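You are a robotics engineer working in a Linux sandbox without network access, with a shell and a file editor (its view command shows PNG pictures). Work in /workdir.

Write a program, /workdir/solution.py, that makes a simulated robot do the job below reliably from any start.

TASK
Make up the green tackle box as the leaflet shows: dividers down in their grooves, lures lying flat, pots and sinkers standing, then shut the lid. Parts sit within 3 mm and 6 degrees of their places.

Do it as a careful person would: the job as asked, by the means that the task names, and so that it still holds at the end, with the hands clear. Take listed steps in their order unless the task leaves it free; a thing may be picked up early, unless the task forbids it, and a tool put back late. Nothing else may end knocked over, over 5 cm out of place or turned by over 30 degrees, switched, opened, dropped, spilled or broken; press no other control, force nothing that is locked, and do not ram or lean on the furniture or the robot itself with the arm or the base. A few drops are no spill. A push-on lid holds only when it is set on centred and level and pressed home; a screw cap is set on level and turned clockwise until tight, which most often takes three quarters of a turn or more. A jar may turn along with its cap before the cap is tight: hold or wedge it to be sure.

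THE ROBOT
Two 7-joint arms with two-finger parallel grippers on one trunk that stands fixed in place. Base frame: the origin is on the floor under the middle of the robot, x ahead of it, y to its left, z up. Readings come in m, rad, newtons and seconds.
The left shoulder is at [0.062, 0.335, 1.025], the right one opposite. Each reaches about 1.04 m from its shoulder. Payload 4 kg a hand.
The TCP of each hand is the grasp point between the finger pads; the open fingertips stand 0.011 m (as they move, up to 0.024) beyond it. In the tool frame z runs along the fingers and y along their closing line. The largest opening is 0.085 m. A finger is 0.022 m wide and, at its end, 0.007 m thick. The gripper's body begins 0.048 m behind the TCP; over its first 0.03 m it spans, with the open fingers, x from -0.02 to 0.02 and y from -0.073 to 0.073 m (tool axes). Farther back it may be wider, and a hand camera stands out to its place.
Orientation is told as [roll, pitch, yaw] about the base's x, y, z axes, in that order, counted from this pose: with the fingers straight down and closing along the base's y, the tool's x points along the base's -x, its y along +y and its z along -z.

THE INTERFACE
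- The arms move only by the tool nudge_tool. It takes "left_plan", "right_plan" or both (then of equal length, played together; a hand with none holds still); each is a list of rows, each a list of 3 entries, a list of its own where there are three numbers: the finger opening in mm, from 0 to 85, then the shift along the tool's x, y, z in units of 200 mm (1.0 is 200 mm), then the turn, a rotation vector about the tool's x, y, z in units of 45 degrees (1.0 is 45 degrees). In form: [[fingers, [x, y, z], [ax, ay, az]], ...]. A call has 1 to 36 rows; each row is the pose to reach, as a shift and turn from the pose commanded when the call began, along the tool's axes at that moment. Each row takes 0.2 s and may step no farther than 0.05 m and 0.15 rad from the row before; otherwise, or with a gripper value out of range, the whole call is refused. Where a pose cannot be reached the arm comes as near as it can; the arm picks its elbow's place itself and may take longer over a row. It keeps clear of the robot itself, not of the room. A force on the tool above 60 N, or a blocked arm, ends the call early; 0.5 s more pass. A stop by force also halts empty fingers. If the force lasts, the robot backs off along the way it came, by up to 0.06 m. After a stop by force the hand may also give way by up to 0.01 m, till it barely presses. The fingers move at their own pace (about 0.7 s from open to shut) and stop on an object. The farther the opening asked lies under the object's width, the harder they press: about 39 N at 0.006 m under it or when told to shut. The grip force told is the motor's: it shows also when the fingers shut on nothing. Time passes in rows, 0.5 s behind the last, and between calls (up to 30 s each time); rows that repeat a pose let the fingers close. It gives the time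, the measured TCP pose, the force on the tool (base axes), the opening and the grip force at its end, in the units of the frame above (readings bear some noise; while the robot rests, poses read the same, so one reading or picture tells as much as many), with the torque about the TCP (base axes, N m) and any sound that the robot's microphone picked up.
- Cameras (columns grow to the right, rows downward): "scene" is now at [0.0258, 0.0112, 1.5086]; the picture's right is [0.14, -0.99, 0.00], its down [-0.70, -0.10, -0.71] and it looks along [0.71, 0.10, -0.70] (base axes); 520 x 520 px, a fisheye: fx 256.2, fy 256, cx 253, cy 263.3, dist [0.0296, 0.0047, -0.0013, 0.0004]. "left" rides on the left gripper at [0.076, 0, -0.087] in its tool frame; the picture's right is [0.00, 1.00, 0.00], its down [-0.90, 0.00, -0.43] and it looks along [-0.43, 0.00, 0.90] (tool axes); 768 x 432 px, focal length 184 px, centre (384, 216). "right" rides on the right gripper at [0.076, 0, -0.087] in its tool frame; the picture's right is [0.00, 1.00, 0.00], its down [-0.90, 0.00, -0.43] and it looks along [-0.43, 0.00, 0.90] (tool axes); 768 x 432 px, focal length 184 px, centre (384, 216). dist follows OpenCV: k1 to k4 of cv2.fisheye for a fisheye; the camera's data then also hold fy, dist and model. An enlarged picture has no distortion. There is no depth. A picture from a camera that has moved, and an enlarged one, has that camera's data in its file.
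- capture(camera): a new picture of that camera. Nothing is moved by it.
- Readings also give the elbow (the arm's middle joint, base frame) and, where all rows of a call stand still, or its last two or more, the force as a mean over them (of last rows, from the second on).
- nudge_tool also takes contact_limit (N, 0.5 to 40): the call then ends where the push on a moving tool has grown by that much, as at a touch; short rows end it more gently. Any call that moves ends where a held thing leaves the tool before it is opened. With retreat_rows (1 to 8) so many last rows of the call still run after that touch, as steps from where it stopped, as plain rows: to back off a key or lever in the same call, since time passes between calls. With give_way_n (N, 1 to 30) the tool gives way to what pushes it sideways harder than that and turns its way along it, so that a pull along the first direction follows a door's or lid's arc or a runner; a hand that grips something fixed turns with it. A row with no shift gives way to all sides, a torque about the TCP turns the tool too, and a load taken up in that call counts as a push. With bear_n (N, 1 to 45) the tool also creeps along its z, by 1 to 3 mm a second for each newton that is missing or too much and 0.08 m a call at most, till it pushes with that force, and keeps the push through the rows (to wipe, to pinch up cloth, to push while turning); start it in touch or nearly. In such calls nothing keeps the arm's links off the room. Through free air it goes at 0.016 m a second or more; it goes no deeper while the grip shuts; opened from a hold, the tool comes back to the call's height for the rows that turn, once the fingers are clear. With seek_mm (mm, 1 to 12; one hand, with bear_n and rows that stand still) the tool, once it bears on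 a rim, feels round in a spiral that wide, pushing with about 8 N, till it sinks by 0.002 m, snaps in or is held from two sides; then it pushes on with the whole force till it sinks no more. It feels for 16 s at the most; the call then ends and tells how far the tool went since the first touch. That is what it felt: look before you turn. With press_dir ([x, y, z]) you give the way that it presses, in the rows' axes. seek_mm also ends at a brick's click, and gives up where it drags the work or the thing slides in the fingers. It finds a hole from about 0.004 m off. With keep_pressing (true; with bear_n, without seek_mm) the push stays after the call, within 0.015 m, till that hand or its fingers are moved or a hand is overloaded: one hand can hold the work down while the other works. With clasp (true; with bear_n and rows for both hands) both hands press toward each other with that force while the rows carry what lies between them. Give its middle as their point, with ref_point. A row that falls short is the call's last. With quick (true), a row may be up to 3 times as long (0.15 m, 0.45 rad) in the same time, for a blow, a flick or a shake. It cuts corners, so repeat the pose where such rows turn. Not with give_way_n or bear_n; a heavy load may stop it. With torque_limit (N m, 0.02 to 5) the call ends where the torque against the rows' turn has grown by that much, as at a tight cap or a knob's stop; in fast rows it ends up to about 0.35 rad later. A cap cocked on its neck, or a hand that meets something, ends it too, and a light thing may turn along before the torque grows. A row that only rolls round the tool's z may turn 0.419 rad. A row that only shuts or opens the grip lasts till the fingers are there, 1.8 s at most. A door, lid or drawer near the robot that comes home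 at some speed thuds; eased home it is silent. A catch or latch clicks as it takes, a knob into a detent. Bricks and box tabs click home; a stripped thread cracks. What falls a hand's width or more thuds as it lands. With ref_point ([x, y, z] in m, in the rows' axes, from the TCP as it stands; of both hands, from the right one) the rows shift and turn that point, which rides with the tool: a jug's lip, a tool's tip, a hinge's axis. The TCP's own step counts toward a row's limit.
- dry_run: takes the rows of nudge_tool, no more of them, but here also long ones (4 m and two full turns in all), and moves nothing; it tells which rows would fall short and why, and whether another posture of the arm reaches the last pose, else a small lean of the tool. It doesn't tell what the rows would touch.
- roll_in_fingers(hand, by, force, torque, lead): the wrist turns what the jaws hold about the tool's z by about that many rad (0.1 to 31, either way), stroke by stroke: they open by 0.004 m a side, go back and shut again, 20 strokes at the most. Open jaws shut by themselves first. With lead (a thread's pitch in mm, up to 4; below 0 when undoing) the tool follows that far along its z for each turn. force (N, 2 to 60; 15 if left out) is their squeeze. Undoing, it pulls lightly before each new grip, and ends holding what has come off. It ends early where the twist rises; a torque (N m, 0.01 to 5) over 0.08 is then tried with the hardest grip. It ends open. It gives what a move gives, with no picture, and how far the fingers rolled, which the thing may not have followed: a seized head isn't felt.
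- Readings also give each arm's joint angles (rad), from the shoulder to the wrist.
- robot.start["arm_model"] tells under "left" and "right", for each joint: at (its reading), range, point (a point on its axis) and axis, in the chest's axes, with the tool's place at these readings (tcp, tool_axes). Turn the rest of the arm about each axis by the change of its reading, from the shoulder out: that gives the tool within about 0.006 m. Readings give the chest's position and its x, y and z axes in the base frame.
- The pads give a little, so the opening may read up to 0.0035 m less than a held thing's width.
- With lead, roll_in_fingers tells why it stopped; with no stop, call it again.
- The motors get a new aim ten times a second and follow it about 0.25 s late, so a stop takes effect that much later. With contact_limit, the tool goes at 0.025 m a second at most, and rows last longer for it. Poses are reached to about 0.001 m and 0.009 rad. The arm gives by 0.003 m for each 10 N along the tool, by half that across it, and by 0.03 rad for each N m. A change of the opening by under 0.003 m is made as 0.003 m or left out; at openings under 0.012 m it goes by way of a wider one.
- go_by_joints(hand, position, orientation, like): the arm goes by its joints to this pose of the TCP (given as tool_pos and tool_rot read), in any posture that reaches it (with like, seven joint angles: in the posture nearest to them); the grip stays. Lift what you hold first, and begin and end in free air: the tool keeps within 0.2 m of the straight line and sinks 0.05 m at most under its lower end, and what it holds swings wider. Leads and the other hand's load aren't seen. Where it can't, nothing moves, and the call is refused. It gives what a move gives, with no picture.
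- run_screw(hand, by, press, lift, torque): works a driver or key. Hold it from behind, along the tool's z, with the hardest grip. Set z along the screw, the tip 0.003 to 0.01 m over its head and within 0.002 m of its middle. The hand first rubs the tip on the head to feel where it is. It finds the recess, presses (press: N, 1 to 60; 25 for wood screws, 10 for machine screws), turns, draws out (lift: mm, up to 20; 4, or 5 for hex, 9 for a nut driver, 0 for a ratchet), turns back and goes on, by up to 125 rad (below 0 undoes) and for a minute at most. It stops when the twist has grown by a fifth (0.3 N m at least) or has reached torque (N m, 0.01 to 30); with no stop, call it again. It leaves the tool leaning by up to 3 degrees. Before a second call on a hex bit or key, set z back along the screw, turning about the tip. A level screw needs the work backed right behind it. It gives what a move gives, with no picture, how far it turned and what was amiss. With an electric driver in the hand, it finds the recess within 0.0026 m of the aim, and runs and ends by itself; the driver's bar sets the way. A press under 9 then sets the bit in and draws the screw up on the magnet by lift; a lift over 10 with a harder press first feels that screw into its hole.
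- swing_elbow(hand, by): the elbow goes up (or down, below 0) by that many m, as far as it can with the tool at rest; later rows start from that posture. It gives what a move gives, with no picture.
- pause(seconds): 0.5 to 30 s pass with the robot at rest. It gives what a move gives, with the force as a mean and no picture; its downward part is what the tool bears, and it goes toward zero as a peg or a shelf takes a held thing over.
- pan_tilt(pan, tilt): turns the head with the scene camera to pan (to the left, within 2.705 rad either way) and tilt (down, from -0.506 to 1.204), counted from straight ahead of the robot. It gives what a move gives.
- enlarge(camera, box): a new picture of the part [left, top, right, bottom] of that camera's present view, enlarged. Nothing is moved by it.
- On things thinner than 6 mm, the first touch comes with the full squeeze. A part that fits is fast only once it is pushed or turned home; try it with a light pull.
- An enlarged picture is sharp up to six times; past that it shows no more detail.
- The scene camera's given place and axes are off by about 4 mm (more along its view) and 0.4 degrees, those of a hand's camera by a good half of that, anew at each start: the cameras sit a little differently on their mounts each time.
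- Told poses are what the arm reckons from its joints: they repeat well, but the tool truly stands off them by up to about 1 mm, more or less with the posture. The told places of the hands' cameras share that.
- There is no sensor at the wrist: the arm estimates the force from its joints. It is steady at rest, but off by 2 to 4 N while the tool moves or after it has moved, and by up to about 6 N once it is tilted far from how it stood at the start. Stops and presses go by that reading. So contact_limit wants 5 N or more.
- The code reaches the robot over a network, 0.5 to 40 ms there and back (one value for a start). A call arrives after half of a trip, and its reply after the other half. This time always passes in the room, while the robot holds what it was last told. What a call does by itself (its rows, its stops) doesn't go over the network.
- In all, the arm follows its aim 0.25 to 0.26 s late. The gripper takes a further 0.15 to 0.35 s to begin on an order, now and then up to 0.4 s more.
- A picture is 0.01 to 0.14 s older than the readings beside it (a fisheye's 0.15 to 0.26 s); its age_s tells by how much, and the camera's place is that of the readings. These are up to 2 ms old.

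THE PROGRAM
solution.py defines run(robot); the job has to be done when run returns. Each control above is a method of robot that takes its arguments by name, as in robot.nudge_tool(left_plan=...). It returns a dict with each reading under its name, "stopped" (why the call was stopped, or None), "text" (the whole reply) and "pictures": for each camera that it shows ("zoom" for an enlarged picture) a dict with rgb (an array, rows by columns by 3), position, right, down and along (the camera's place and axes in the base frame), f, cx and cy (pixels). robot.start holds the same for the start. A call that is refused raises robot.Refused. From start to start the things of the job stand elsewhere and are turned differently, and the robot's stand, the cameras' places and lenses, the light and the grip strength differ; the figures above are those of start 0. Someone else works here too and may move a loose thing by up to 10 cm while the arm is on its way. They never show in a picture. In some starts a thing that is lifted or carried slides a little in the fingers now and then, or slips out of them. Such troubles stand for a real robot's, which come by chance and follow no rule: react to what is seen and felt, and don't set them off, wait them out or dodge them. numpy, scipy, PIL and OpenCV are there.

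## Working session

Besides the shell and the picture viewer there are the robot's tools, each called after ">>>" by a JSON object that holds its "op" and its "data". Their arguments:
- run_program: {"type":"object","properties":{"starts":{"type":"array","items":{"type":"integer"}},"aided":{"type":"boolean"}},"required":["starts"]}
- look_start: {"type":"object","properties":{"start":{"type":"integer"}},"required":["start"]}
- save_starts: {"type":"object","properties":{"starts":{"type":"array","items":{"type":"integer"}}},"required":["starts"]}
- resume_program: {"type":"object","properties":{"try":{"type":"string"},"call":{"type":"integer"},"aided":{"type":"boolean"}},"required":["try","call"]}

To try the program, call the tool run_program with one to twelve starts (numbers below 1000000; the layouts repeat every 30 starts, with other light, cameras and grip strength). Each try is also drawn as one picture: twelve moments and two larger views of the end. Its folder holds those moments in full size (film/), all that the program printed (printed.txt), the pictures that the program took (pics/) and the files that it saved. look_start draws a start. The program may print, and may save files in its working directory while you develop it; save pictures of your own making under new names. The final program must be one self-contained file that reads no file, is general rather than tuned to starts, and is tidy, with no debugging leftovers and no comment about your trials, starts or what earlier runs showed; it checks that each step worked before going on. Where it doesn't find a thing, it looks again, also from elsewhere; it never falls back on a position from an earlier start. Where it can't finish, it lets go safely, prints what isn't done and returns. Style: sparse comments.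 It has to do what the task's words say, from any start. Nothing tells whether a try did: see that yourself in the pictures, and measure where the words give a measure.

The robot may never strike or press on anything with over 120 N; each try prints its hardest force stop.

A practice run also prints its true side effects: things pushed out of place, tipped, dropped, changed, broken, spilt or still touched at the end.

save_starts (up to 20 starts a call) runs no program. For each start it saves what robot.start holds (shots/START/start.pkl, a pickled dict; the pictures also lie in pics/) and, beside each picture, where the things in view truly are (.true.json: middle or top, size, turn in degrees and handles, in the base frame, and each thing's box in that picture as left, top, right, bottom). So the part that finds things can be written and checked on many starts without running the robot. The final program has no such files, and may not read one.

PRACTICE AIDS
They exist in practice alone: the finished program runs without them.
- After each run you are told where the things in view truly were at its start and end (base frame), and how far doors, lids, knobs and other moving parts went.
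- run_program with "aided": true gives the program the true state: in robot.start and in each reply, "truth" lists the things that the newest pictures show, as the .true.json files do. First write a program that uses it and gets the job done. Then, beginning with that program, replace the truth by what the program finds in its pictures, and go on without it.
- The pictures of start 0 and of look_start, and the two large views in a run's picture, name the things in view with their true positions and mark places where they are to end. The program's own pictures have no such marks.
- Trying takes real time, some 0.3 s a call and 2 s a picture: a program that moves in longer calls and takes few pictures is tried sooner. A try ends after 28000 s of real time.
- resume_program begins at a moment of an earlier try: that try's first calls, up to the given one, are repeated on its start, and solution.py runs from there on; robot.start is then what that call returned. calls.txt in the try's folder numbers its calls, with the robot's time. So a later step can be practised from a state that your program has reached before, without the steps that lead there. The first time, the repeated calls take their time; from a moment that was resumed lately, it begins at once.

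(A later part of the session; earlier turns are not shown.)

>>> {"op": "run_program", "data": {"starts": [300,301,302,303,304,305,306,307,308,309,310,311], "aided": false}}

```text
start 300: the program ran to its end; ended at 1131 s after 826 calls; force stops 0; side effects: none; picture: runs/069_start300/film.png
truly, at the start (base frame, m): green tackle box middle [0.657, 0.117, 0.757], turned -129.0 degrees; box divider middle [0.478, 0.464, 0.761], turned -98.0 degrees; box divider middle [0.473, 0.43, 0.761], turned -98.0 degrees; box divider middle [0.468, 0.397, 0.761], turned -98.0 degrees; box divider middle [0.463, 0.363, 0.761], turned -98.0 degrees; box divider middle [0.459, 0.329, 0.761], turned -98.0 degrees; box divider middle [0.454, 0.296, 0.761], turned -98.0 degrees; green minnow lure middle [0.586, 0.337, 0.748], turned -15.0 degrees; white popper lure middle [0.591, 0.497, 0.748], turned -43.0 degrees; orange crank lure middle [0.677, 0.458, 0.748], turned 148.0 degrees; yellow shot pot middle [0.708, -0.286, 0.753], turned -88.0 degrees; blue swivel pot middle [0.699, -0.2, 0.753], turned 10.0 degrees; red bead pot middle [0.566, -0.145, 0.753], turned -104.0 degrees; bell sinker middle [0.462, 0.075, 0.753], turned 171.0 degrees; bell sinker middle [0.455, -0.043, 0.753], turned 18.0 degrees; bell sinker middle [0.58, -0.071, 0.753], turned 3.0 degrees
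truly, at the end (base frame, m): green tackle box middle [0.657, 0.118, 0.757], turned -129.0 degrees; box divider middle [0.695, 0.119, 0.759], turned 51.0 degrees; box divider middle [0.635, 0.044, 0.759], turned 51.0 degrees; box divider middle [0.62, 0.026, 0.759], turned 51.0 degrees; box divider middle [0.695, 0.211, 0.759], turned -129.0 degrees; box divider middle [0.665, 0.174, 0.759], turned -129.0 degrees; box divider middle [0.619, 0.118, 0.759], turned -129.0 degrees; green minnow lure middle [0.725, 0.155, 0.752], turned -129.0 degrees; white popper lure middle [0.591, 0.082, 0.752], turned 50.0 degrees; orange crank lure middle [0.642, 0.147, 0.752], turned -129.0 degrees; yellow shot pot middle [0.68, 0.099, 0.757], turned -132.0 degrees; blue swivel pot middle [0.65, 0.062, 0.757], turned 12.0 degrees; red bead pot middle [0.68, 0.193, 0.757], turned -46.0 degrees; bell sinker middle [0.703, 0.221, 0.757], turned 177.0 degrees; bell sinker middle [0.628, 0.034, 0.757], turned 114.0 degrees; bell sinker middle [0.613, 0.015, 0.757], turned 26.0 degrees
Looking again: stopped in row 3 (left hand): the held thing left the tool; the commanded pose is now the measured one
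The tackle box is made up and shut.

start 301: the program ran to its end; ended at 1186 s after 805 calls; force stops 0; side effects: none; picture: runs/069_start301/film.png
truly, at the start (base frame, m): green tackle box middle [0.587, 0.086, 0.757], turned -86.0 degrees; box divider middle [0.401, 0.455, 0.761], turned -73.0 degrees; box divider middle [0.411, 0.422, 0.761], turned -73.0 degrees; box divider middle [0.421, 0.39, 0.761], turned -73.0 degrees; box divider middle [0.432, 0.357, 0.761], turned -73.0 degrees; box divider middle [0.442, 0.325, 0.761], turned -73.0 degrees; box divider middle [0.452, 0.293, 0.761], turned -73.0 degrees; green minnow lure middle [0.439, 0.173, 0.748], turned 144.0 degrees; white popper lure middle [0.625, 0.279, 0.748], turned 89.0 degrees; orange crank lure middle [0.605, 0.481, 0.748], turned 121.0 degrees; yellow shot pot middle [0.764, -0.03, 0.753], turned 116.0 degrees; blue swivel pot middle [0.626, -0.321, 0.753], turned 155.0 degrees; red bead pot middle [0.698, 0.079, 0.753], turned -2.0 degrees; bell sinker middle [0.445, 0.09, 0.753], turned -84.0 degrees; bell sinker middle [0.627, -0.261, 0.753], turned -31.0 degrees; bell sinker middle [0.626, -0.074, 0.753], turned -127.0 degrees
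truly, at the end (base frame, m): green tackle box middle [0.587, 0.088, 0.757], turned -86.0 degrees; box divider middle [0.555, 0.134, 0.759], turned -86.0 degrees; box divider middle [0.56, 0.062, 0.759], turned -86.0 degrees; box divider middle [0.552, 0.182, 0.759], turned -86.0 degrees; box divider middle [0.623, -0.006, 0.759], turned 94.0 degrees; box divider middle [0.622, 0.018, 0.759], turned 94.0 degrees; box divider middle [0.616, 0.114, 0.759], turned 94.0 degrees; green minnow lure middle [0.613, 0.161, 0.752], turned 93.0 degrees; white popper lure middle [0.563, 0.014, 0.752], turned 93.0 degrees; orange crank lure middle [0.557, 0.097, 0.752], turned 93.0 degrees; yellow shot pot middle [0.617, 0.089, 0.757], turned 98.0 degrees; blue swivel pot middle [0.62, 0.042, 0.757], turned 155.0 degrees; red bead pot middle [0.554, 0.158, 0.757], turned 3.0 degrees; bell sinker middle [0.622, 0.006, 0.757], turned -36.0 degrees; bell sinker middle [0.624, -0.019, 0.757], turned 61.0 degrees; bell sinker middle [0.551, 0.195, 0.757], turned -120.0 degrees
Looking again: stopped in row 4 (left hand): the held thing left the tool; the commanded pose is now the measured one
Looking again: the orange crank isn't where it was
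Looking again: stopped in row 4 (right hand): the held thing left the tool; the commanded pose is now the measured one
The tackle box is made up and shut.

start 302: the program ran to its end; ended at 2413 s after 1313 calls; force stops 0; side effects: tb divider4 on the floor; picture: runs/069_start302/film.png
truly, at the start (base frame, m): green tackle box middle [0.656, 0.035, 0.757], turned 32.0 degrees; box divider middle [0.463, 0.284, 0.761], turned -88.0 degrees; box divider middle [0.464, 0.25, 0.761], turned -88.0 degrees; box divider middle [0.465, 0.216, 0.761], turned -88.0 degrees; box divider middle [0.466, 0.182, 0.761], turned -88.0 degrees; box divider middle [0.468, 0.148, 0.761], turned -88.0 degrees; box divider middle [0.469, 0.114, 0.761], turned -88.0 degrees; green minnow lure middle [0.581, 0.288, 0.748], turned -71.0 degrees; white popper lure middle [0.668, 0.398, 0.748], turned -78.0 degrees; orange crank lure middle [0.514, 0.379, 0.748], turned 11.0 degrees; yellow shot pot middle [0.729, -0.177, 0.753], turned -101.0 degrees; blue swivel pot middle [0.599, -0.144, 0.753], turned -121.0 degrees; red bead pot middle [0.738, -0.372, 0.753], turned 35.0 degrees; bell sinker middle [0.537, -0.193, 0.753], turned -71.0 degrees; bell sinker middle [0.492, -0.187, 0.753], turned -102.0 degrees; bell sinker middle [0.765, -0.326, 0.753], turned 90.0 degrees
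truly, at the end (base frame, m): green tackle box middle [0.526, 0.251, 0.771], turned -87.0 degrees; box divider middle [0.497, 0.226, 0.776], turned 93.0 degrees; box divider middle [0.496, 0.213, 0.793], turned -102.0 degrees; box divider middle [0.646, 0.04, 0.755], turned -120.0 degrees; box divider middle [0.238, 0.283, 0.015], turned -46.0 degrees; box divider middle [0.492, 0.345, 0.762], turned -87.0 degrees; box divider middle [0.494, 0.297, 0.768], turned -87.0 degrees; green minnow lure middle [0.495, -0.078, 0.748], turned -121.0 degrees; white popper lure middle [0.668, 0.398, 0.748], turned -78.0 degrees; orange crank lure middle [0.631, 0.45, 0.75], turned -136.0 degrees; yellow shot pot middle [0.729, -0.177, 0.753], turned -101.0 degrees; blue swivel pot middle [0.599, -0.144, 0.753], turned -121.0 degrees; red bead pot middle [0.738, -0.372, 0.753], turned 35.0 degrees; bell sinker middle [0.537, -0.193, 0.753], turned -71.0 degrees; bell sinker middle [0.492, -0.187, 0.753], turned -102.0 degrees; bell sinker middle [0.765, -0.326, 0.753], turned 90.0 degrees
Looking again: stopped (left hand): the held thing left the tool; the commanded pose is now the measured one
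Looking again: the box isn't where it was
Looking again: the box isn't where it was
Looking again: the box isn't where it was
Looking again: the orange crank isn't where it was
Looking again: the orange crank isn't where it was
Looking again: the box has moved
Looking again: the box has moved
Looking again: the box has moved
Looking again: the box has moved
Looking again: the box isn't where it was
Looking again: the box isn't where it was
Looking again: the box isn't where it was
Looking again: the box isn't where it was
Looking again: the box isn't where it was
Looking again: the box isn't where it was
Looking again: the box isn't where it was
Looking again: the box isn't where it was
Looking again: the box isn't where it was
Looking again: the box isn't where it was
Looking again: the box isn't where it was
Looking again: the box isn't where it was
Looking again: the box isn't where it was
Looking again: the box isn't where it was
Looking again: the box isn't where it was
Looking again: the box isn't where it was
Looking again: the box isn't where it was
Looking again: the box isn't where it was
Looking again: the box isn't where it was
Looking again: the box isn't where it was
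Looking again: the box isn't where it was
Looking again: the box isn't where it was
Looking again: the box isn't where it was
Looking again: the box isn't where it was
Looking again: the box isn't where it was
Looking again: the box isn't where it was
Looking again: the box isn't where it was
Looking again: the box isn't where it was
Looking again: the box isn't where it was
Looking again: the box isn't where it was
Looking again: the box isn't where it was
Stopped: too many tries to get on. Not done: divider, divider, divider, divider, divider, divider, orange crank, white popper, green minnow, yellow shot pot, blue swivel pot, red bead pot, sinker, sinker, sinker, shutting the lid.

start 303: the program ran to its end; ended at 1224 s after 816 calls; force stops 0; side effects: none; picture: runs/069_start303/film.png
truly, at the start (base frame, m): green tackle box middle [0.482, -0.056, 0.757], turned -129.0 degrees; box divider middle [0.465, 0.375, 0.761], turned -83.0 degrees; box divider middle [0.469, 0.341, 0.761], turned -83.0 degrees; box divider middle [0.474, 0.308, 0.761], turned -83.0 degrees; box divider middle [0.478, 0.274, 0.761], turned -83.0 degrees; box divider middle [0.482, 0.24, 0.761], turned -83.0 degrees; box divider middle [0.487, 0.207, 0.761], turned -83.0 degrees; green minnow lure middle [0.577, 0.25, 0.748], turned -151.0 degrees; white popper lure middle [0.379, 0.167, 0.748], turned -179.0 degrees; orange crank lure middle [0.388, 0.404, 0.748], turned 93.0 degrees; yellow shot pot middle [0.662, -0.032, 0.753], turned -57.0 degrees; blue swivel pot middle [0.531, -0.29, 0.753], turned 88.0 degrees; red bead pot middle [0.433, -0.307, 0.753], turned -26.0 degrees; bell sinker middle [0.437, -0.248, 0.753], turned -145.0 degrees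; bell sinker middle [0.645, 0.016, 0.753], turned 54.0 degrees; bell sinker middle [0.634, -0.251, 0.753], turned -33.0 degrees
truly, at the end (base frame, m): green tackle box middle [0.482, -0.056, 0.757], turned -129.0 degrees; box divider middle [0.443, -0.056, 0.759], turned -129.0 degrees; box divider middle [0.489, 0.0, 0.759], turned -129.0 degrees; box divider middle [0.52, 0.037, 0.759], turned -129.0 degrees; box divider middle [0.444, -0.149, 0.759], turned 51.0 degrees; box divider middle [0.459, -0.131, 0.759], turned 51.0 degrees; box divider middle [0.52, -0.056, 0.759], turned 51.0 degrees; green minnow lure middle [0.55, -0.019, 0.752], turned -129.0 degrees; white popper lure middle [0.413, -0.094, 0.752], turned 51.0 degrees; orange crank lure middle [0.465, -0.029, 0.752], turned 51.0 degrees; yellow shot pot middle [0.504, -0.075, 0.757], turned 63.0 degrees; blue swivel pot middle [0.475, -0.112, 0.757], turned 52.0 degrees; red bead pot middle [0.504, 0.019, 0.757], turned 49.0 degrees; bell sinker middle [0.452, -0.14, 0.757], turned 85.0 degrees; bell sinker middle [0.436, -0.158, 0.757], turned 20.0 degrees; bell sinker middle [0.528, 0.048, 0.757], turned -73.0 degrees
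Looking again: stopped (right hand): the held thing left the tool; the commanded pose is now the measured one
The tackle box is made up and shut.

start 304: the program ran to its end; ended at 1049 s after 691 calls; force stops 0; side effects: none; picture: runs/069_start304/film.png
truly, at the start (base frame, m): green tackle box middle [0.381, 0.008, 0.757], turned -71.0 degrees; box divider middle [0.372, 0.383, 0.761], turned -90.0 degrees; box divider middle [0.372, 0.349, 0.761], turned -90.0 degrees; box divider middle [0.372, 0.315, 0.761], turned -90.0 degrees; box divider middle [0.372, 0.281, 0.761], turned -90.0 degrees; box divider middle [0.372, 0.247, 0.761], turned -90.0 degrees; box divider middle [0.372, 0.213, 0.761], turned -90.0 degrees; green minnow lure middle [0.435, 0.231, 0.748], turned 102.0 degrees; white popper lure middle [0.295, 0.34, 0.748], turned 53.0 degrees; orange crank lure middle [0.525, 0.023, 0.748], turned 113.0 degrees; yellow shot pot middle [0.358, -0.381, 0.753], turned -92.0 degrees; blue swivel pot middle [0.542, 0.151, 0.753], turned -153.0 degrees; red bead pot middle [0.634, -0.101, 0.753], turned -64.0 degrees; bell sinker middle [0.54, -0.168, 0.753], turned 93.0 degrees; bell sinker middle [0.44, -0.379, 0.753], turned 111.0 degrees; bell sinker middle [0.473, -0.299, 0.753], turned 154.0 degrees
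truly, at the end (base frame, m): green tackle box middle [0.36, -0.029, 0.757], turned -71.0 degrees; box divider middle [0.34, -0.061, 0.759], turned -71.0 degrees; box divider middle [0.3, 0.051, 0.759], turned -71.0 degrees; box divider middle [0.42, -0.11, 0.759], turned 110.0 degrees; box divider middle [0.316, 0.006, 0.759], turned -71.0 degrees; box divider middle [0.412, -0.087, 0.759], turned 109.0 degrees; box divider middle [0.381, 0.003, 0.759], turned 109.0 degrees; green minnow lure middle [0.364, 0.048, 0.752], turned -71.0 degrees; white popper lure middle [0.355, -0.106, 0.752], turned 108.0 degrees; orange crank lure middle [0.329, -0.028, 0.752], turned -71.0 degrees; yellow shot pot middle [0.388, -0.019, 0.757], turned 0.0 degrees; blue swivel pot middle [0.404, -0.065, 0.757], turned -157.0 degrees; red bead pot middle [0.308, 0.028, 0.757], turned 4.0 degrees; bell sinker middle [0.416, -0.099, 0.757], turned 97.0 degrees; bell sinker middle [0.296, 0.064, 0.757], turned -37.0 degrees; bell sinker middle [0.424, -0.122, 0.757], turned -13.0 degrees
The tackle box is made up and shut.

start 305: the program ran to its end; ended at 835 s after 633 calls; force stops 0; side effects: none; picture: runs/069_start305/film.png
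truly, at the start (base frame, m): green tackle box middle [0.507, 0.006, 0.757], turned -7.0 degrees; box divider middle [0.38, 0.426, 0.761], turned -71.0 degrees; box divider middle [0.391, 0.394, 0.761], turned -71.0 degrees; box divider middle [0.402, 0.362, 0.761], turned -71.0 degrees; box divider middle [0.413, 0.329, 0.761], turned -71.0 degrees; box divider middle [0.424, 0.297, 0.761], turned -71.0 degrees; box divider middle [0.434, 0.265, 0.761], turned -71.0 degrees; green minnow lure middle [0.6, 0.219, 0.748], turned 173.0 degrees; white popper lure middle [0.633, 0.329, 0.748], turned -37.0 degrees; orange crank lure middle [0.544, 0.262, 0.748], turned 2.0 degrees; yellow shot pot middle [0.352, -0.223, 0.753], turned 70.0 degrees; blue swivel pot middle [0.447, -0.24, 0.753], turned -115.0 degrees; red bead pot middle [0.458, -0.158, 0.753], turned -8.0 degrees; bell sinker middle [0.465, -0.112, 0.753], turned 170.0 degrees; bell sinker middle [0.435, -0.322, 0.753], turned -124.0 degrees; bell sinker middle [0.359, -0.15, 0.753], turned 1.0 degrees
truly, at the end (base frame, m): green tackle box middle [0.507, 0.007, 0.757], turned -7.0 degrees; box divider middle [0.527, -0.026, 0.759], turned 173.0 degrees; box divider middle [0.456, -0.017, 0.759], turned 173.0 degrees; box divider middle [0.408, -0.011, 0.759], turned 173.0 degrees; box divider middle [0.606, 0.025, 0.759], turned 173.0 degrees; box divider middle [0.582, 0.028, 0.759], turned 173.0 degrees; box divider middle [0.487, 0.039, 0.759], turned 173.0 degrees; green minnow lure middle [0.44, 0.043, 0.752], turned 172.0 degrees; white popper lure middle [0.576, -0.032, 0.752], turned -7.0 degrees; orange crank lure middle [0.492, -0.021, 0.752], turned -8.0 degrees; yellow shot pot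 middle [0.511, 0.035, 0.757], turned 68.0 degrees; blue swivel pot middle [0.557, 0.03, 0.757], turned -92.0 degrees; red bead pot middle [0.432, -0.014, 0.757], turned -57.0 degrees; bell sinker middle [0.619, 0.023, 0.757], turned 54.0 degrees; bell sinker middle [0.396, -0.01, 0.757], turned 162.0 degrees; bell sinker middle [0.594, 0.026, 0.757], turned 49.0 degrees
The tackle box is made up and shut.

start 306: the program ran to its end; ended at 917 s after 667 calls; force stops 0; side effects: none; picture: runs/069_start306/film.png
truly, at the start (base frame, m): green tackle box middle [0.444, -0.05, 0.757], turned -173.0 degrees; box divider middle [0.32, 0.363, 0.761], turned -91.0 degrees; box divider middle [0.319, 0.329, 0.761], turned -91.0 degrees; box divider middle [0.319, 0.295, 0.761], turned -91.0 degrees; box divider middle [0.318, 0.261, 0.761], turned -91.0 degrees; box divider middle [0.317, 0.227, 0.761], turned -91.0 degrees; box divider middle [0.317, 0.193, 0.761], turned -91.0 degrees; green minnow lure middle [0.412, 0.143, 0.748], turned -132.0 degrees; white popper lure middle [0.491, 0.332, 0.748], turned 38.0 degrees; orange crank lure middle [0.48, 0.145, 0.748], turned -94.0 degrees; yellow shot pot middle [0.624, -0.162, 0.753], turned 148.0 degrees; blue swivel pot middle [0.258, -0.006, 0.753], turned 141.0 degrees; red bead pot middle [0.369, -0.249, 0.753], turned -30.0 degrees; bell sinker middle [0.557, -0.346, 0.753], turned -21.0 degrees; bell sinker middle [0.335, -0.17, 0.753], turned -174.0 degrees; bell sinker middle [0.491, -0.15, 0.753], turned 30.0 degrees
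truly, at the end (base frame, m): green tackle box middle [0.407, -0.028, 0.757], turned -173.0 degrees; box divider middle [0.498, 0.013, 0.759], turned -173.0 degrees; box divider middle [0.379, -0.001, 0.759], turned -173.0 degrees; box divider middle [0.451, 0.008, 0.759], turned -173.0 degrees; box divider middle [0.315, -0.069, 0.759], turned 6.0 degrees; box divider middle [0.339, -0.066, 0.759], turned 7.0 degrees; box divider middle [0.434, -0.054, 0.759], turned 7.0 degrees; green minnow lure middle [0.481, -0.049, 0.752], turned -173.0 degrees; white popper lure middle [0.331, -0.007, 0.752], turned 6.0 degrees; orange crank lure middle [0.416, 0.003, 0.752], turned -174.0 degrees; yellow shot pot middle [0.409, -0.057, 0.757], turned 83.0 degrees; blue swivel pot middle [0.362, -0.062, 0.757], turned 101.0 degrees; red bead pot middle [0.474, 0.01, 0.757], turned 8.0 degrees; bell sinker middle [0.327, -0.067, 0.757], turned 175.0 degrees; bell sinker middle [0.302, -0.07, 0.757], turned -73.0 degrees; bell sinker middle [0.512, 0.014, 0.757], turned -50.0 degrees
Looking again: the red bead pot isn't where it was
The tackle box is made up and shut.

start 307: the program ran to its end; ended at 741 s after 550 calls; force stops 0; side effects: none; picture: runs/069_start307/film.png
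truly, at the start (base frame, m): green tackle box middle [0.619, -0.059, 0.757], turned -106.0 degrees; box divider middle [0.464, 0.26, 0.761], turned -94.0 degrees; box divider middle [0.462, 0.226, 0.761], turned -94.0 degrees; box divider middle [0.459, 0.192, 0.761], turned -94.0 degrees; box divider middle [0.457, 0.158, 0.761], turned -94.0 degrees; box divider middle [0.454, 0.124, 0.761], turned -94.0 degrees; box divider middle [0.452, 0.09, 0.761], turned -94.0 degrees; green minnow lure middle [0.667, 0.185, 0.748], turned 84.0 degrees; white popper lure middle [0.626, 0.4, 0.748], turned 38.0 degrees; orange crank lure middle [0.549, 0.193, 0.748], turned 120.0 degrees; yellow shot pot middle [0.702, -0.24, 0.753], turned -62.0 degrees; blue swivel pot middle [0.559, -0.296, 0.753], turned -166.0 degrees; red bead pot middle [0.74, -0.332, 0.753], turned -134.0 degrees; bell sinker middle [0.457, -0.276, 0.753], turned -63.0 degrees; bell sinker middle [0.396, 0.048, 0.753], turned -31.0 degrees; bell sinker middle [0.396, -0.312, 0.753], turned -13.0 degrees
truly, at the end (base frame, m): green tackle box middle [0.62, -0.058, 0.757], turned -106.0 degrees; box divider middle [0.585, -0.073, 0.759], turned -106.0 degrees; box divider middle [0.604, -0.004, 0.759], turned -106.0 degrees; box divider middle [0.618, 0.042, 0.759], turned -106.0 degrees; box divider middle [0.621, -0.159, 0.759], turned 74.0 degrees; box divider middle [0.629, -0.135, 0.759], turned 74.0 degrees; box divider middle [0.654, -0.043, 0.759], turned 74.0 degrees; green minnow lure middle [0.668, 0.004, 0.752], turned 74.0 degrees; white popper lure middle [0.572, -0.119, 0.752], turned 74.0 degrees; orange crank lure middle [0.595, -0.04, 0.752], turned 74.0 degrees; yellow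 shot pot middle [0.648, -0.067, 0.757], turned -112.0 degrees; blue swivel pot middle [0.636, -0.111, 0.757], turned -126.0 degrees; red bead pot middle [0.61, 0.019, 0.757], turned -136.0 degrees; bell sinker middle [0.618, -0.17, 0.757], turned 83.0 degrees; bell sinker middle [0.626, -0.147, 0.757], turned 0.0 degrees; bell sinker middle [0.621, 0.055, 0.757], turned 21.0 degrees
The tackle box is made up and shut.

start 308: the program ran to its end; ended at 1531 s after 839 calls; force stops 0; side effects: tb minnow on the floor; picture: runs/069_start308/film.png
truly, at the start (base frame, m): green tackle box middle [0.48, 0.077, 0.757], turned 5.0 degrees; box divider middle [0.425, 0.478, 0.761], turned -97.0 degrees; box divider middle [0.421, 0.444, 0.761], turned -97.0 degrees; box divider middle [0.417, 0.41, 0.761], turned -97.0 degrees; box divider middle [0.413, 0.377, 0.761], turned -97.0 degrees; box divider middle [0.408, 0.343, 0.761], turned -97.0 degrees; box divider middle [0.404, 0.309, 0.761], turned -97.0 degrees; green minnow lure middle [0.55, 0.243, 0.748], turned 43.0 degrees; white popper lure middle [0.632, 0.293, 0.748], turned 107.0 degrees; orange crank lure middle [0.607, 0.407, 0.748], turned -71.0 degrees; yellow shot pot middle [0.464, -0.343, 0.753], turned 29.0 degrees; blue swivel pot middle [0.466, -0.094, 0.753], turned 102.0 degrees; red bead pot middle [0.698, -0.028, 0.753], turned -116.0 degrees; bell sinker middle [0.451, -0.288, 0.753], turned -51.0 degrees; bell sinker middle [0.352, -0.15, 0.753], turned -22.0 degrees; bell sinker middle [0.518, -0.243, 0.753], turned 117.0 degrees
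truly, at the end (base frame, m): green tackle box middle [0.48, 0.077, 0.757], turned 5.0 degrees; box divider middle [0.454, 0.105, 0.759], turned -175.0 degrees; box divider middle [0.55, 0.113, 0.759], turned -175.0 degrees; box divider middle [0.573, 0.115, 0.759], turned -175.0 degrees; box divider middle [0.387, 0.041, 0.759], turned -175.0 degrees; box divider middle [0.435, 0.044, 0.759], turned -175.0 degrees; box divider middle [0.507, 0.05, 0.759], turned -175.0 degrees; green minnow lure middle [0.071, -0.223, 0.008], turned -169.0 degrees; white popper lure middle [0.555, 0.054, 0.752], turned 4.0 degrees; orange crank lure middle [0.471, 0.047, 0.752], turned 5.0 degrees; yellow shot pot middle [0.464, -0.343, 0.753], turned 29.0 degrees; blue swivel pot middle [0.466, -0.094, 0.753], turned 102.0 degrees; red bead pot middle [0.698, -0.028, 0.753], turned -116.0 degrees; bell sinker middle [0.451, -0.288, 0.753], turned -51.0 degrees; bell sinker middle [0.352, -0.15, 0.753], turned -22.0 degrees; bell sinker middle [0.518, -0.243, 0.753], turned 117.0 degrees
Looking again: the green minnow isn't where it was
Looking again: the green minnow isn't where it was
Stopped: too many tries to find everything. Not done: green minnow, yellow shot pot, blue swivel pot, red bead pot, sinker, sinker, sinker, shutting the lid.

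start 309: the program ran to its end; ended at 1663 s after 1492 calls; force stops 0; side effects: none; picture: runs/069_start309/film.png
truly, at the start (base frame, m): green tackle box middle [0.575, 0.03, 0.757], turned -90.0 degrees; box divider middle [0.408, 0.437, 0.761], turned -80.0 degrees; box divider middle [0.414, 0.403, 0.761], turned -80.0 degrees; box divider middle [0.42, 0.37, 0.761], turned -80.0 degrees; box divider middle [0.426, 0.336, 0.761], turned -80.0 degrees; box divider middle [0.432, 0.303, 0.761], turned -80.0 degrees; box divider middle [0.438, 0.269, 0.761], turned -80.0 degrees; green minnow lure middle [0.576, 0.495, 0.748], turned 66.0 degrees; white popper lure middle [0.541, 0.401, 0.748], turned 142.0 degrees; orange crank lure middle [0.635, 0.229, 0.748], turned -82.0 degrees; yellow shot pot middle [0.462, 0.045, 0.753], turned 35.0 degrees; blue swivel pot middle [0.503, -0.162, 0.753], turned 29.0 degrees; red bead pot middle [0.474, -0.301, 0.753], turned -140.0 degrees; bell sinker middle [0.46, -0.022, 0.753], turned 89.0 degrees; bell sinker middle [0.575, -0.155, 0.753], turned 149.0 degrees; bell sinker middle [0.554, -0.334, 0.753], turned 72.0 degrees
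truly, at the end (base frame, m): green tackle box middle [0.574, 0.031, 0.757], turned -90.0 degrees; box divider middle [0.544, 0.126, 0.759], turned -90.0 degrees; box divider middle [0.545, 0.007, 0.759], turned -90.0 degrees; box divider middle [0.545, 0.079, 0.759], turned -90.0 degrees; box divider middle [0.604, -0.065, 0.759], turned 90.0 degrees; box divider middle [0.605, -0.041, 0.759], turned 90.0 degrees; box divider middle [0.604, 0.055, 0.759], turned 91.0 degrees; green minnow lure middle [0.604, 0.102, 0.752], turned -91.0 degrees; white popper lure middle [0.546, -0.042, 0.752], turned 90.0 degrees; orange crank lure middle [0.545, 0.042, 0.752], turned 92.0 degrees; yellow shot pot middle [0.603, 0.031, 0.757], turned 73.0 degrees; blue swivel pot middle [0.604, -0.017, 0.757], turned 65.0 degrees; red bead pot middle [0.545, 0.103, 0.757], turned -86.0 degrees; bell sinker middle [0.604, -0.053, 0.757], turned 146.0 degrees; bell sinker middle [0.605, -0.079, 0.757], turned -138.0 degrees; bell sinker middle [0.544, 0.139, 0.757], turned 163.0 degrees
The tackle box is made up and shut.

start 310: the program ran to its end; ended at 832 s after 597 calls; force stops 0; side effects: none; picture: runs/069_start310/film.png
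truly, at the start (base frame, m): green tackle box middle [0.432, 0.087, 0.757], turned -49.0 degrees; box divider middle [0.39, 0.43, 0.761], turned -97.0 degrees; box divider middle [0.386, 0.396, 0.761], turned -97.0 degrees; box divider middle [0.381, 0.363, 0.761], turned -97.0 degrees; box divider middle [0.377, 0.329, 0.761], turned -97.0 degrees; box divider middle [0.372, 0.295, 0.761], turned -97.0 degrees; box divider middle [0.368, 0.261, 0.761], turned -97.0 degrees; green minnow lure middle [0.406, 0.492, 0.748], turned -152.0 degrees; white popper lure middle [0.54, 0.438, 0.748], turned -20.0 degrees; orange crank lure middle [0.52, 0.288, 0.748], turned 1.0 degrees; yellow shot pot middle [0.41, -0.114, 0.753], turned -138.0 degrees; blue swivel pot middle [0.344, -0.365, 0.753], turned -68.0 degrees; red bead pot middle [0.601, -0.18, 0.753], turned -7.0 degrees; bell sinker middle [0.552, -0.117, 0.753], turned 149.0 degrees; bell sinker middle [0.34, -0.255, 0.753], turned 99.0 degrees; bell sinker middle [0.522, -0.238, 0.753], turned -59.0 degrees
truly, at the end (base frame, m): green tackle box middle [0.431, 0.087, 0.757], turned -49.0 degrees; box divider middle [0.438, 0.124, 0.759], turned 131.0 degrees; box divider middle [0.5, 0.051, 0.759], turned 130.0 degrees; box divider middle [0.346, 0.139, 0.759], turned -49.0 degrees; box divider middle [0.517, 0.034, 0.759], turned 131.0 degrees; box divider middle [0.425, 0.049, 0.759], turned 131.0 degrees; box divider middle [0.377, 0.103, 0.759], turned 131.0 degrees; green minnow lure middle [0.406, 0.161, 0.752], turned 130.0 degrees; white popper lure middle [0.456, 0.013, 0.752], turned 130.0 degrees; orange crank lure middle [0.401, 0.077, 0.752], turned -49.0 degrees; yellow shot pot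 middle [0.453, 0.106, 0.757], turned -93.0 degrees; blue swivel pot middle [0.485, 0.07, 0.757], turned 39.0 degrees; red bead pot middle [0.362, 0.122, 0.757], turned 69.0 degrees; bell sinker middle [0.509, 0.043, 0.757], turned -113.0 degrees; bell sinker middle [0.338, 0.15, 0.757], turned -40.0 degrees; bell sinker middle [0.526, 0.024, 0.757], turned 155.0 degrees
The tackle box is made up and shut.

start 311: the program ran to its end; ended at 1112 s after 802 calls; force stops 0; side effects: none; picture: runs/069_start311/film.png
truly, at the start (base frame, m): green tackle box middle [0.609, 0.071, 0.757], turned 128.0 degrees; box divider middle [0.449, 0.44, 0.761], turned -90.0 degrees; box divider middle [0.449, 0.406, 0.761], turned -90.0 degrees; box divider middle [0.449, 0.372, 0.761], turned -90.0 degrees; box divider middle [0.449, 0.338, 0.761], turned -90.0 degrees; box divider middle [0.45, 0.304, 0.761], turned -90.0 degrees; box divider middle [0.45, 0.27, 0.761], turned -90.0 degrees; green minnow lure middle [0.594, 0.454, 0.748], turned 27.0 degrees; white popper lure middle [0.597, 0.287, 0.748], turned 76.0 degrees; orange crank lure middle [0.68, 0.3, 0.748], turned -78.0 degrees; yellow shot pot middle [0.822, -0.015, 0.753], turned 19.0 degrees; blue swivel pot middle [0.439, -0.21, 0.753], turned -48.0 degrees; red bead pot middle [0.427, -0.116, 0.753], turned 6.0 degrees; bell sinker middle [0.568, -0.141, 0.753], turned 139.0 degrees; bell sinker middle [0.688, -0.118, 0.753], turned -101.0 degrees; bell sinker middle [0.452, -0.274, 0.753], turned -142.0 degrees
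truly, at the end (base frame, m): green tackle box middle [0.61, 0.071, 0.757], turned 128.0 degrees; box divider middle [0.601, 0.033, 0.759], turned -52.0 degrees; box divider middle [0.542, 0.109, 0.759], turned -52.0 degrees; box divider middle [0.662, 0.051, 0.759], turned -52.0 degrees; box divider middle [0.692, 0.013, 0.759], turned 128.0 degrees; box divider middle [0.618, 0.108, 0.759], turned -52.0 degrees; box divider middle [0.527, 0.128, 0.759], turned -52.0 degrees; green minnow lure middle [0.63, -0.006, 0.752], turned -53.0 degrees; white popper lure middle [0.589, 0.145, 0.752], turned 127.0 degrees; orange crank lure middle [0.642, 0.079, 0.752], turned -52.0 degrees; yellow shot pot middle [0.586, 0.051, 0.757], turned -82.0 degrees; blue swivel pot middle [0.557, 0.091, 0.757], turned -31.0 degrees; red bead pot middle [0.677, 0.033, 0.757], turned 37.0 degrees; bell sinker middle [0.534, 0.118, 0.757], turned -124.0 degrees; bell sinker middle [0.52, 0.139, 0.757], turned -62.0 degrees; bell sinker middle [0.7, 0.003, 0.757], turned -83.0 degrees
Looking again: stopped in row 4 (left hand): the held thing left the tool; the commanded pose is now the measured one
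Looking again: stopped in row 3 (left hand): the held thing left the tool; the commanded pose is now the measured one
Looking again: stopped in row 3 (right hand): the held thing left the tool; the commanded pose is now the measured one
The tackle box is made up and shut.
```

```bash
cd /workdir && ls runs/069_start302 runs/069_start302/film | head -40 && ls runs/069_start302/pics | wc -l && head -c 1500 runs/069_start302/calls.txt
```

```text
runs/069_start302:
calls.txt
film
film.png
pics
printed.txt
solution.py

runs/069_start302/film:
00_0s.png
01_51s.png
02_125s.png
03_197s.png
04_315s.png
05_502s.png
06_799s.png
07_990s.png
08_1236s.png
09_1543s.png
10_2115s.png
11_2413s.png
1220
1 2.0 s go_by_joints
2 5.7 s go_by_joints
3 6.5 s nudge_tool
4 6.5 s enlarge
5 8.0 s nudge_tool
6 8.0 s enlarge
7 12.0 s go_by_joints
8 13.3 s go_by_joints
9 16.4 s go_by_joints
10 17.2 s nudge_tool
11 17.2 s enlarge
12 18.7 s nudge_tool
13 18.8 s enlarge
14 22.0 s go_by_joints
15 23.1 s pan_tilt
16 23.1 s capture
17 23.2 s enlarge
18 23.2 s enlarge
19 23.2 s enlarge
20 23.2 s enlarge
21 23.3 s enlarge
22 23.3 s enlarge
23 40.8 s nudge_tool
24 45.8 s go_by_joints
25 45.8 s enlarge
26 48.2 s nudge_tool
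27 48.2 s enlarge
28 49.0 s nudge_tool
29 49.7 s nudge_tool
30 51.1 s nudge_tool
31 51.9 s nudge_tool
32 52.6 s nudge_tool
33 53.3 s nudge_tool
34 54.0 s nudge_tool
35 54.8 s nudge_tool
36 55.9 s nudge_tool
37 59.8 s nudge_tool
38 63.9 s nudge_tool
39 65.2 s nudge_tool
40 66.6 s nudge_tool
41 67.7 s nudge_tool
42 70.8 s go_by_joints
43 70.8 s enlarge
44 70.8 s enlarge
45 70.8 s enlarge
46 70.8 s enlarge
47 70.9 s enlarge
48 70.9 s enlarge
49 75.9 s go_by_joints
50 76.6 s nudge_tool
51 82.8 s go_by_joints
52 82.8 s enlarge
53 83.0 s enlarge
54 85.4 s nudge_tool
55 85.4 s enlarge
56 86.2 s nudge_tool
57 86.9 s nudge_tool
58 88.3 s nudge_tool
59 89.0 s nudge_tool
60 89.8 s nudge_tool
61 90.5 s nudge_tool
62 91.8 s nudge_tool
63 93.1 s nudge_tool
64 94.2 s nudge_tool
65 96.3 s go_by_joints
66 97.7 s go_by_joints
67 98.8 s go_by_joints
68 99.8 s go_by_joints
69 101.0 s go_by_joints
70 102.1 s go_by_joints
71 103.1 s go_by_joints
72 104.2 s go_by_joints
73 104.2 s enlarge
74 106.1 s n# notes
```

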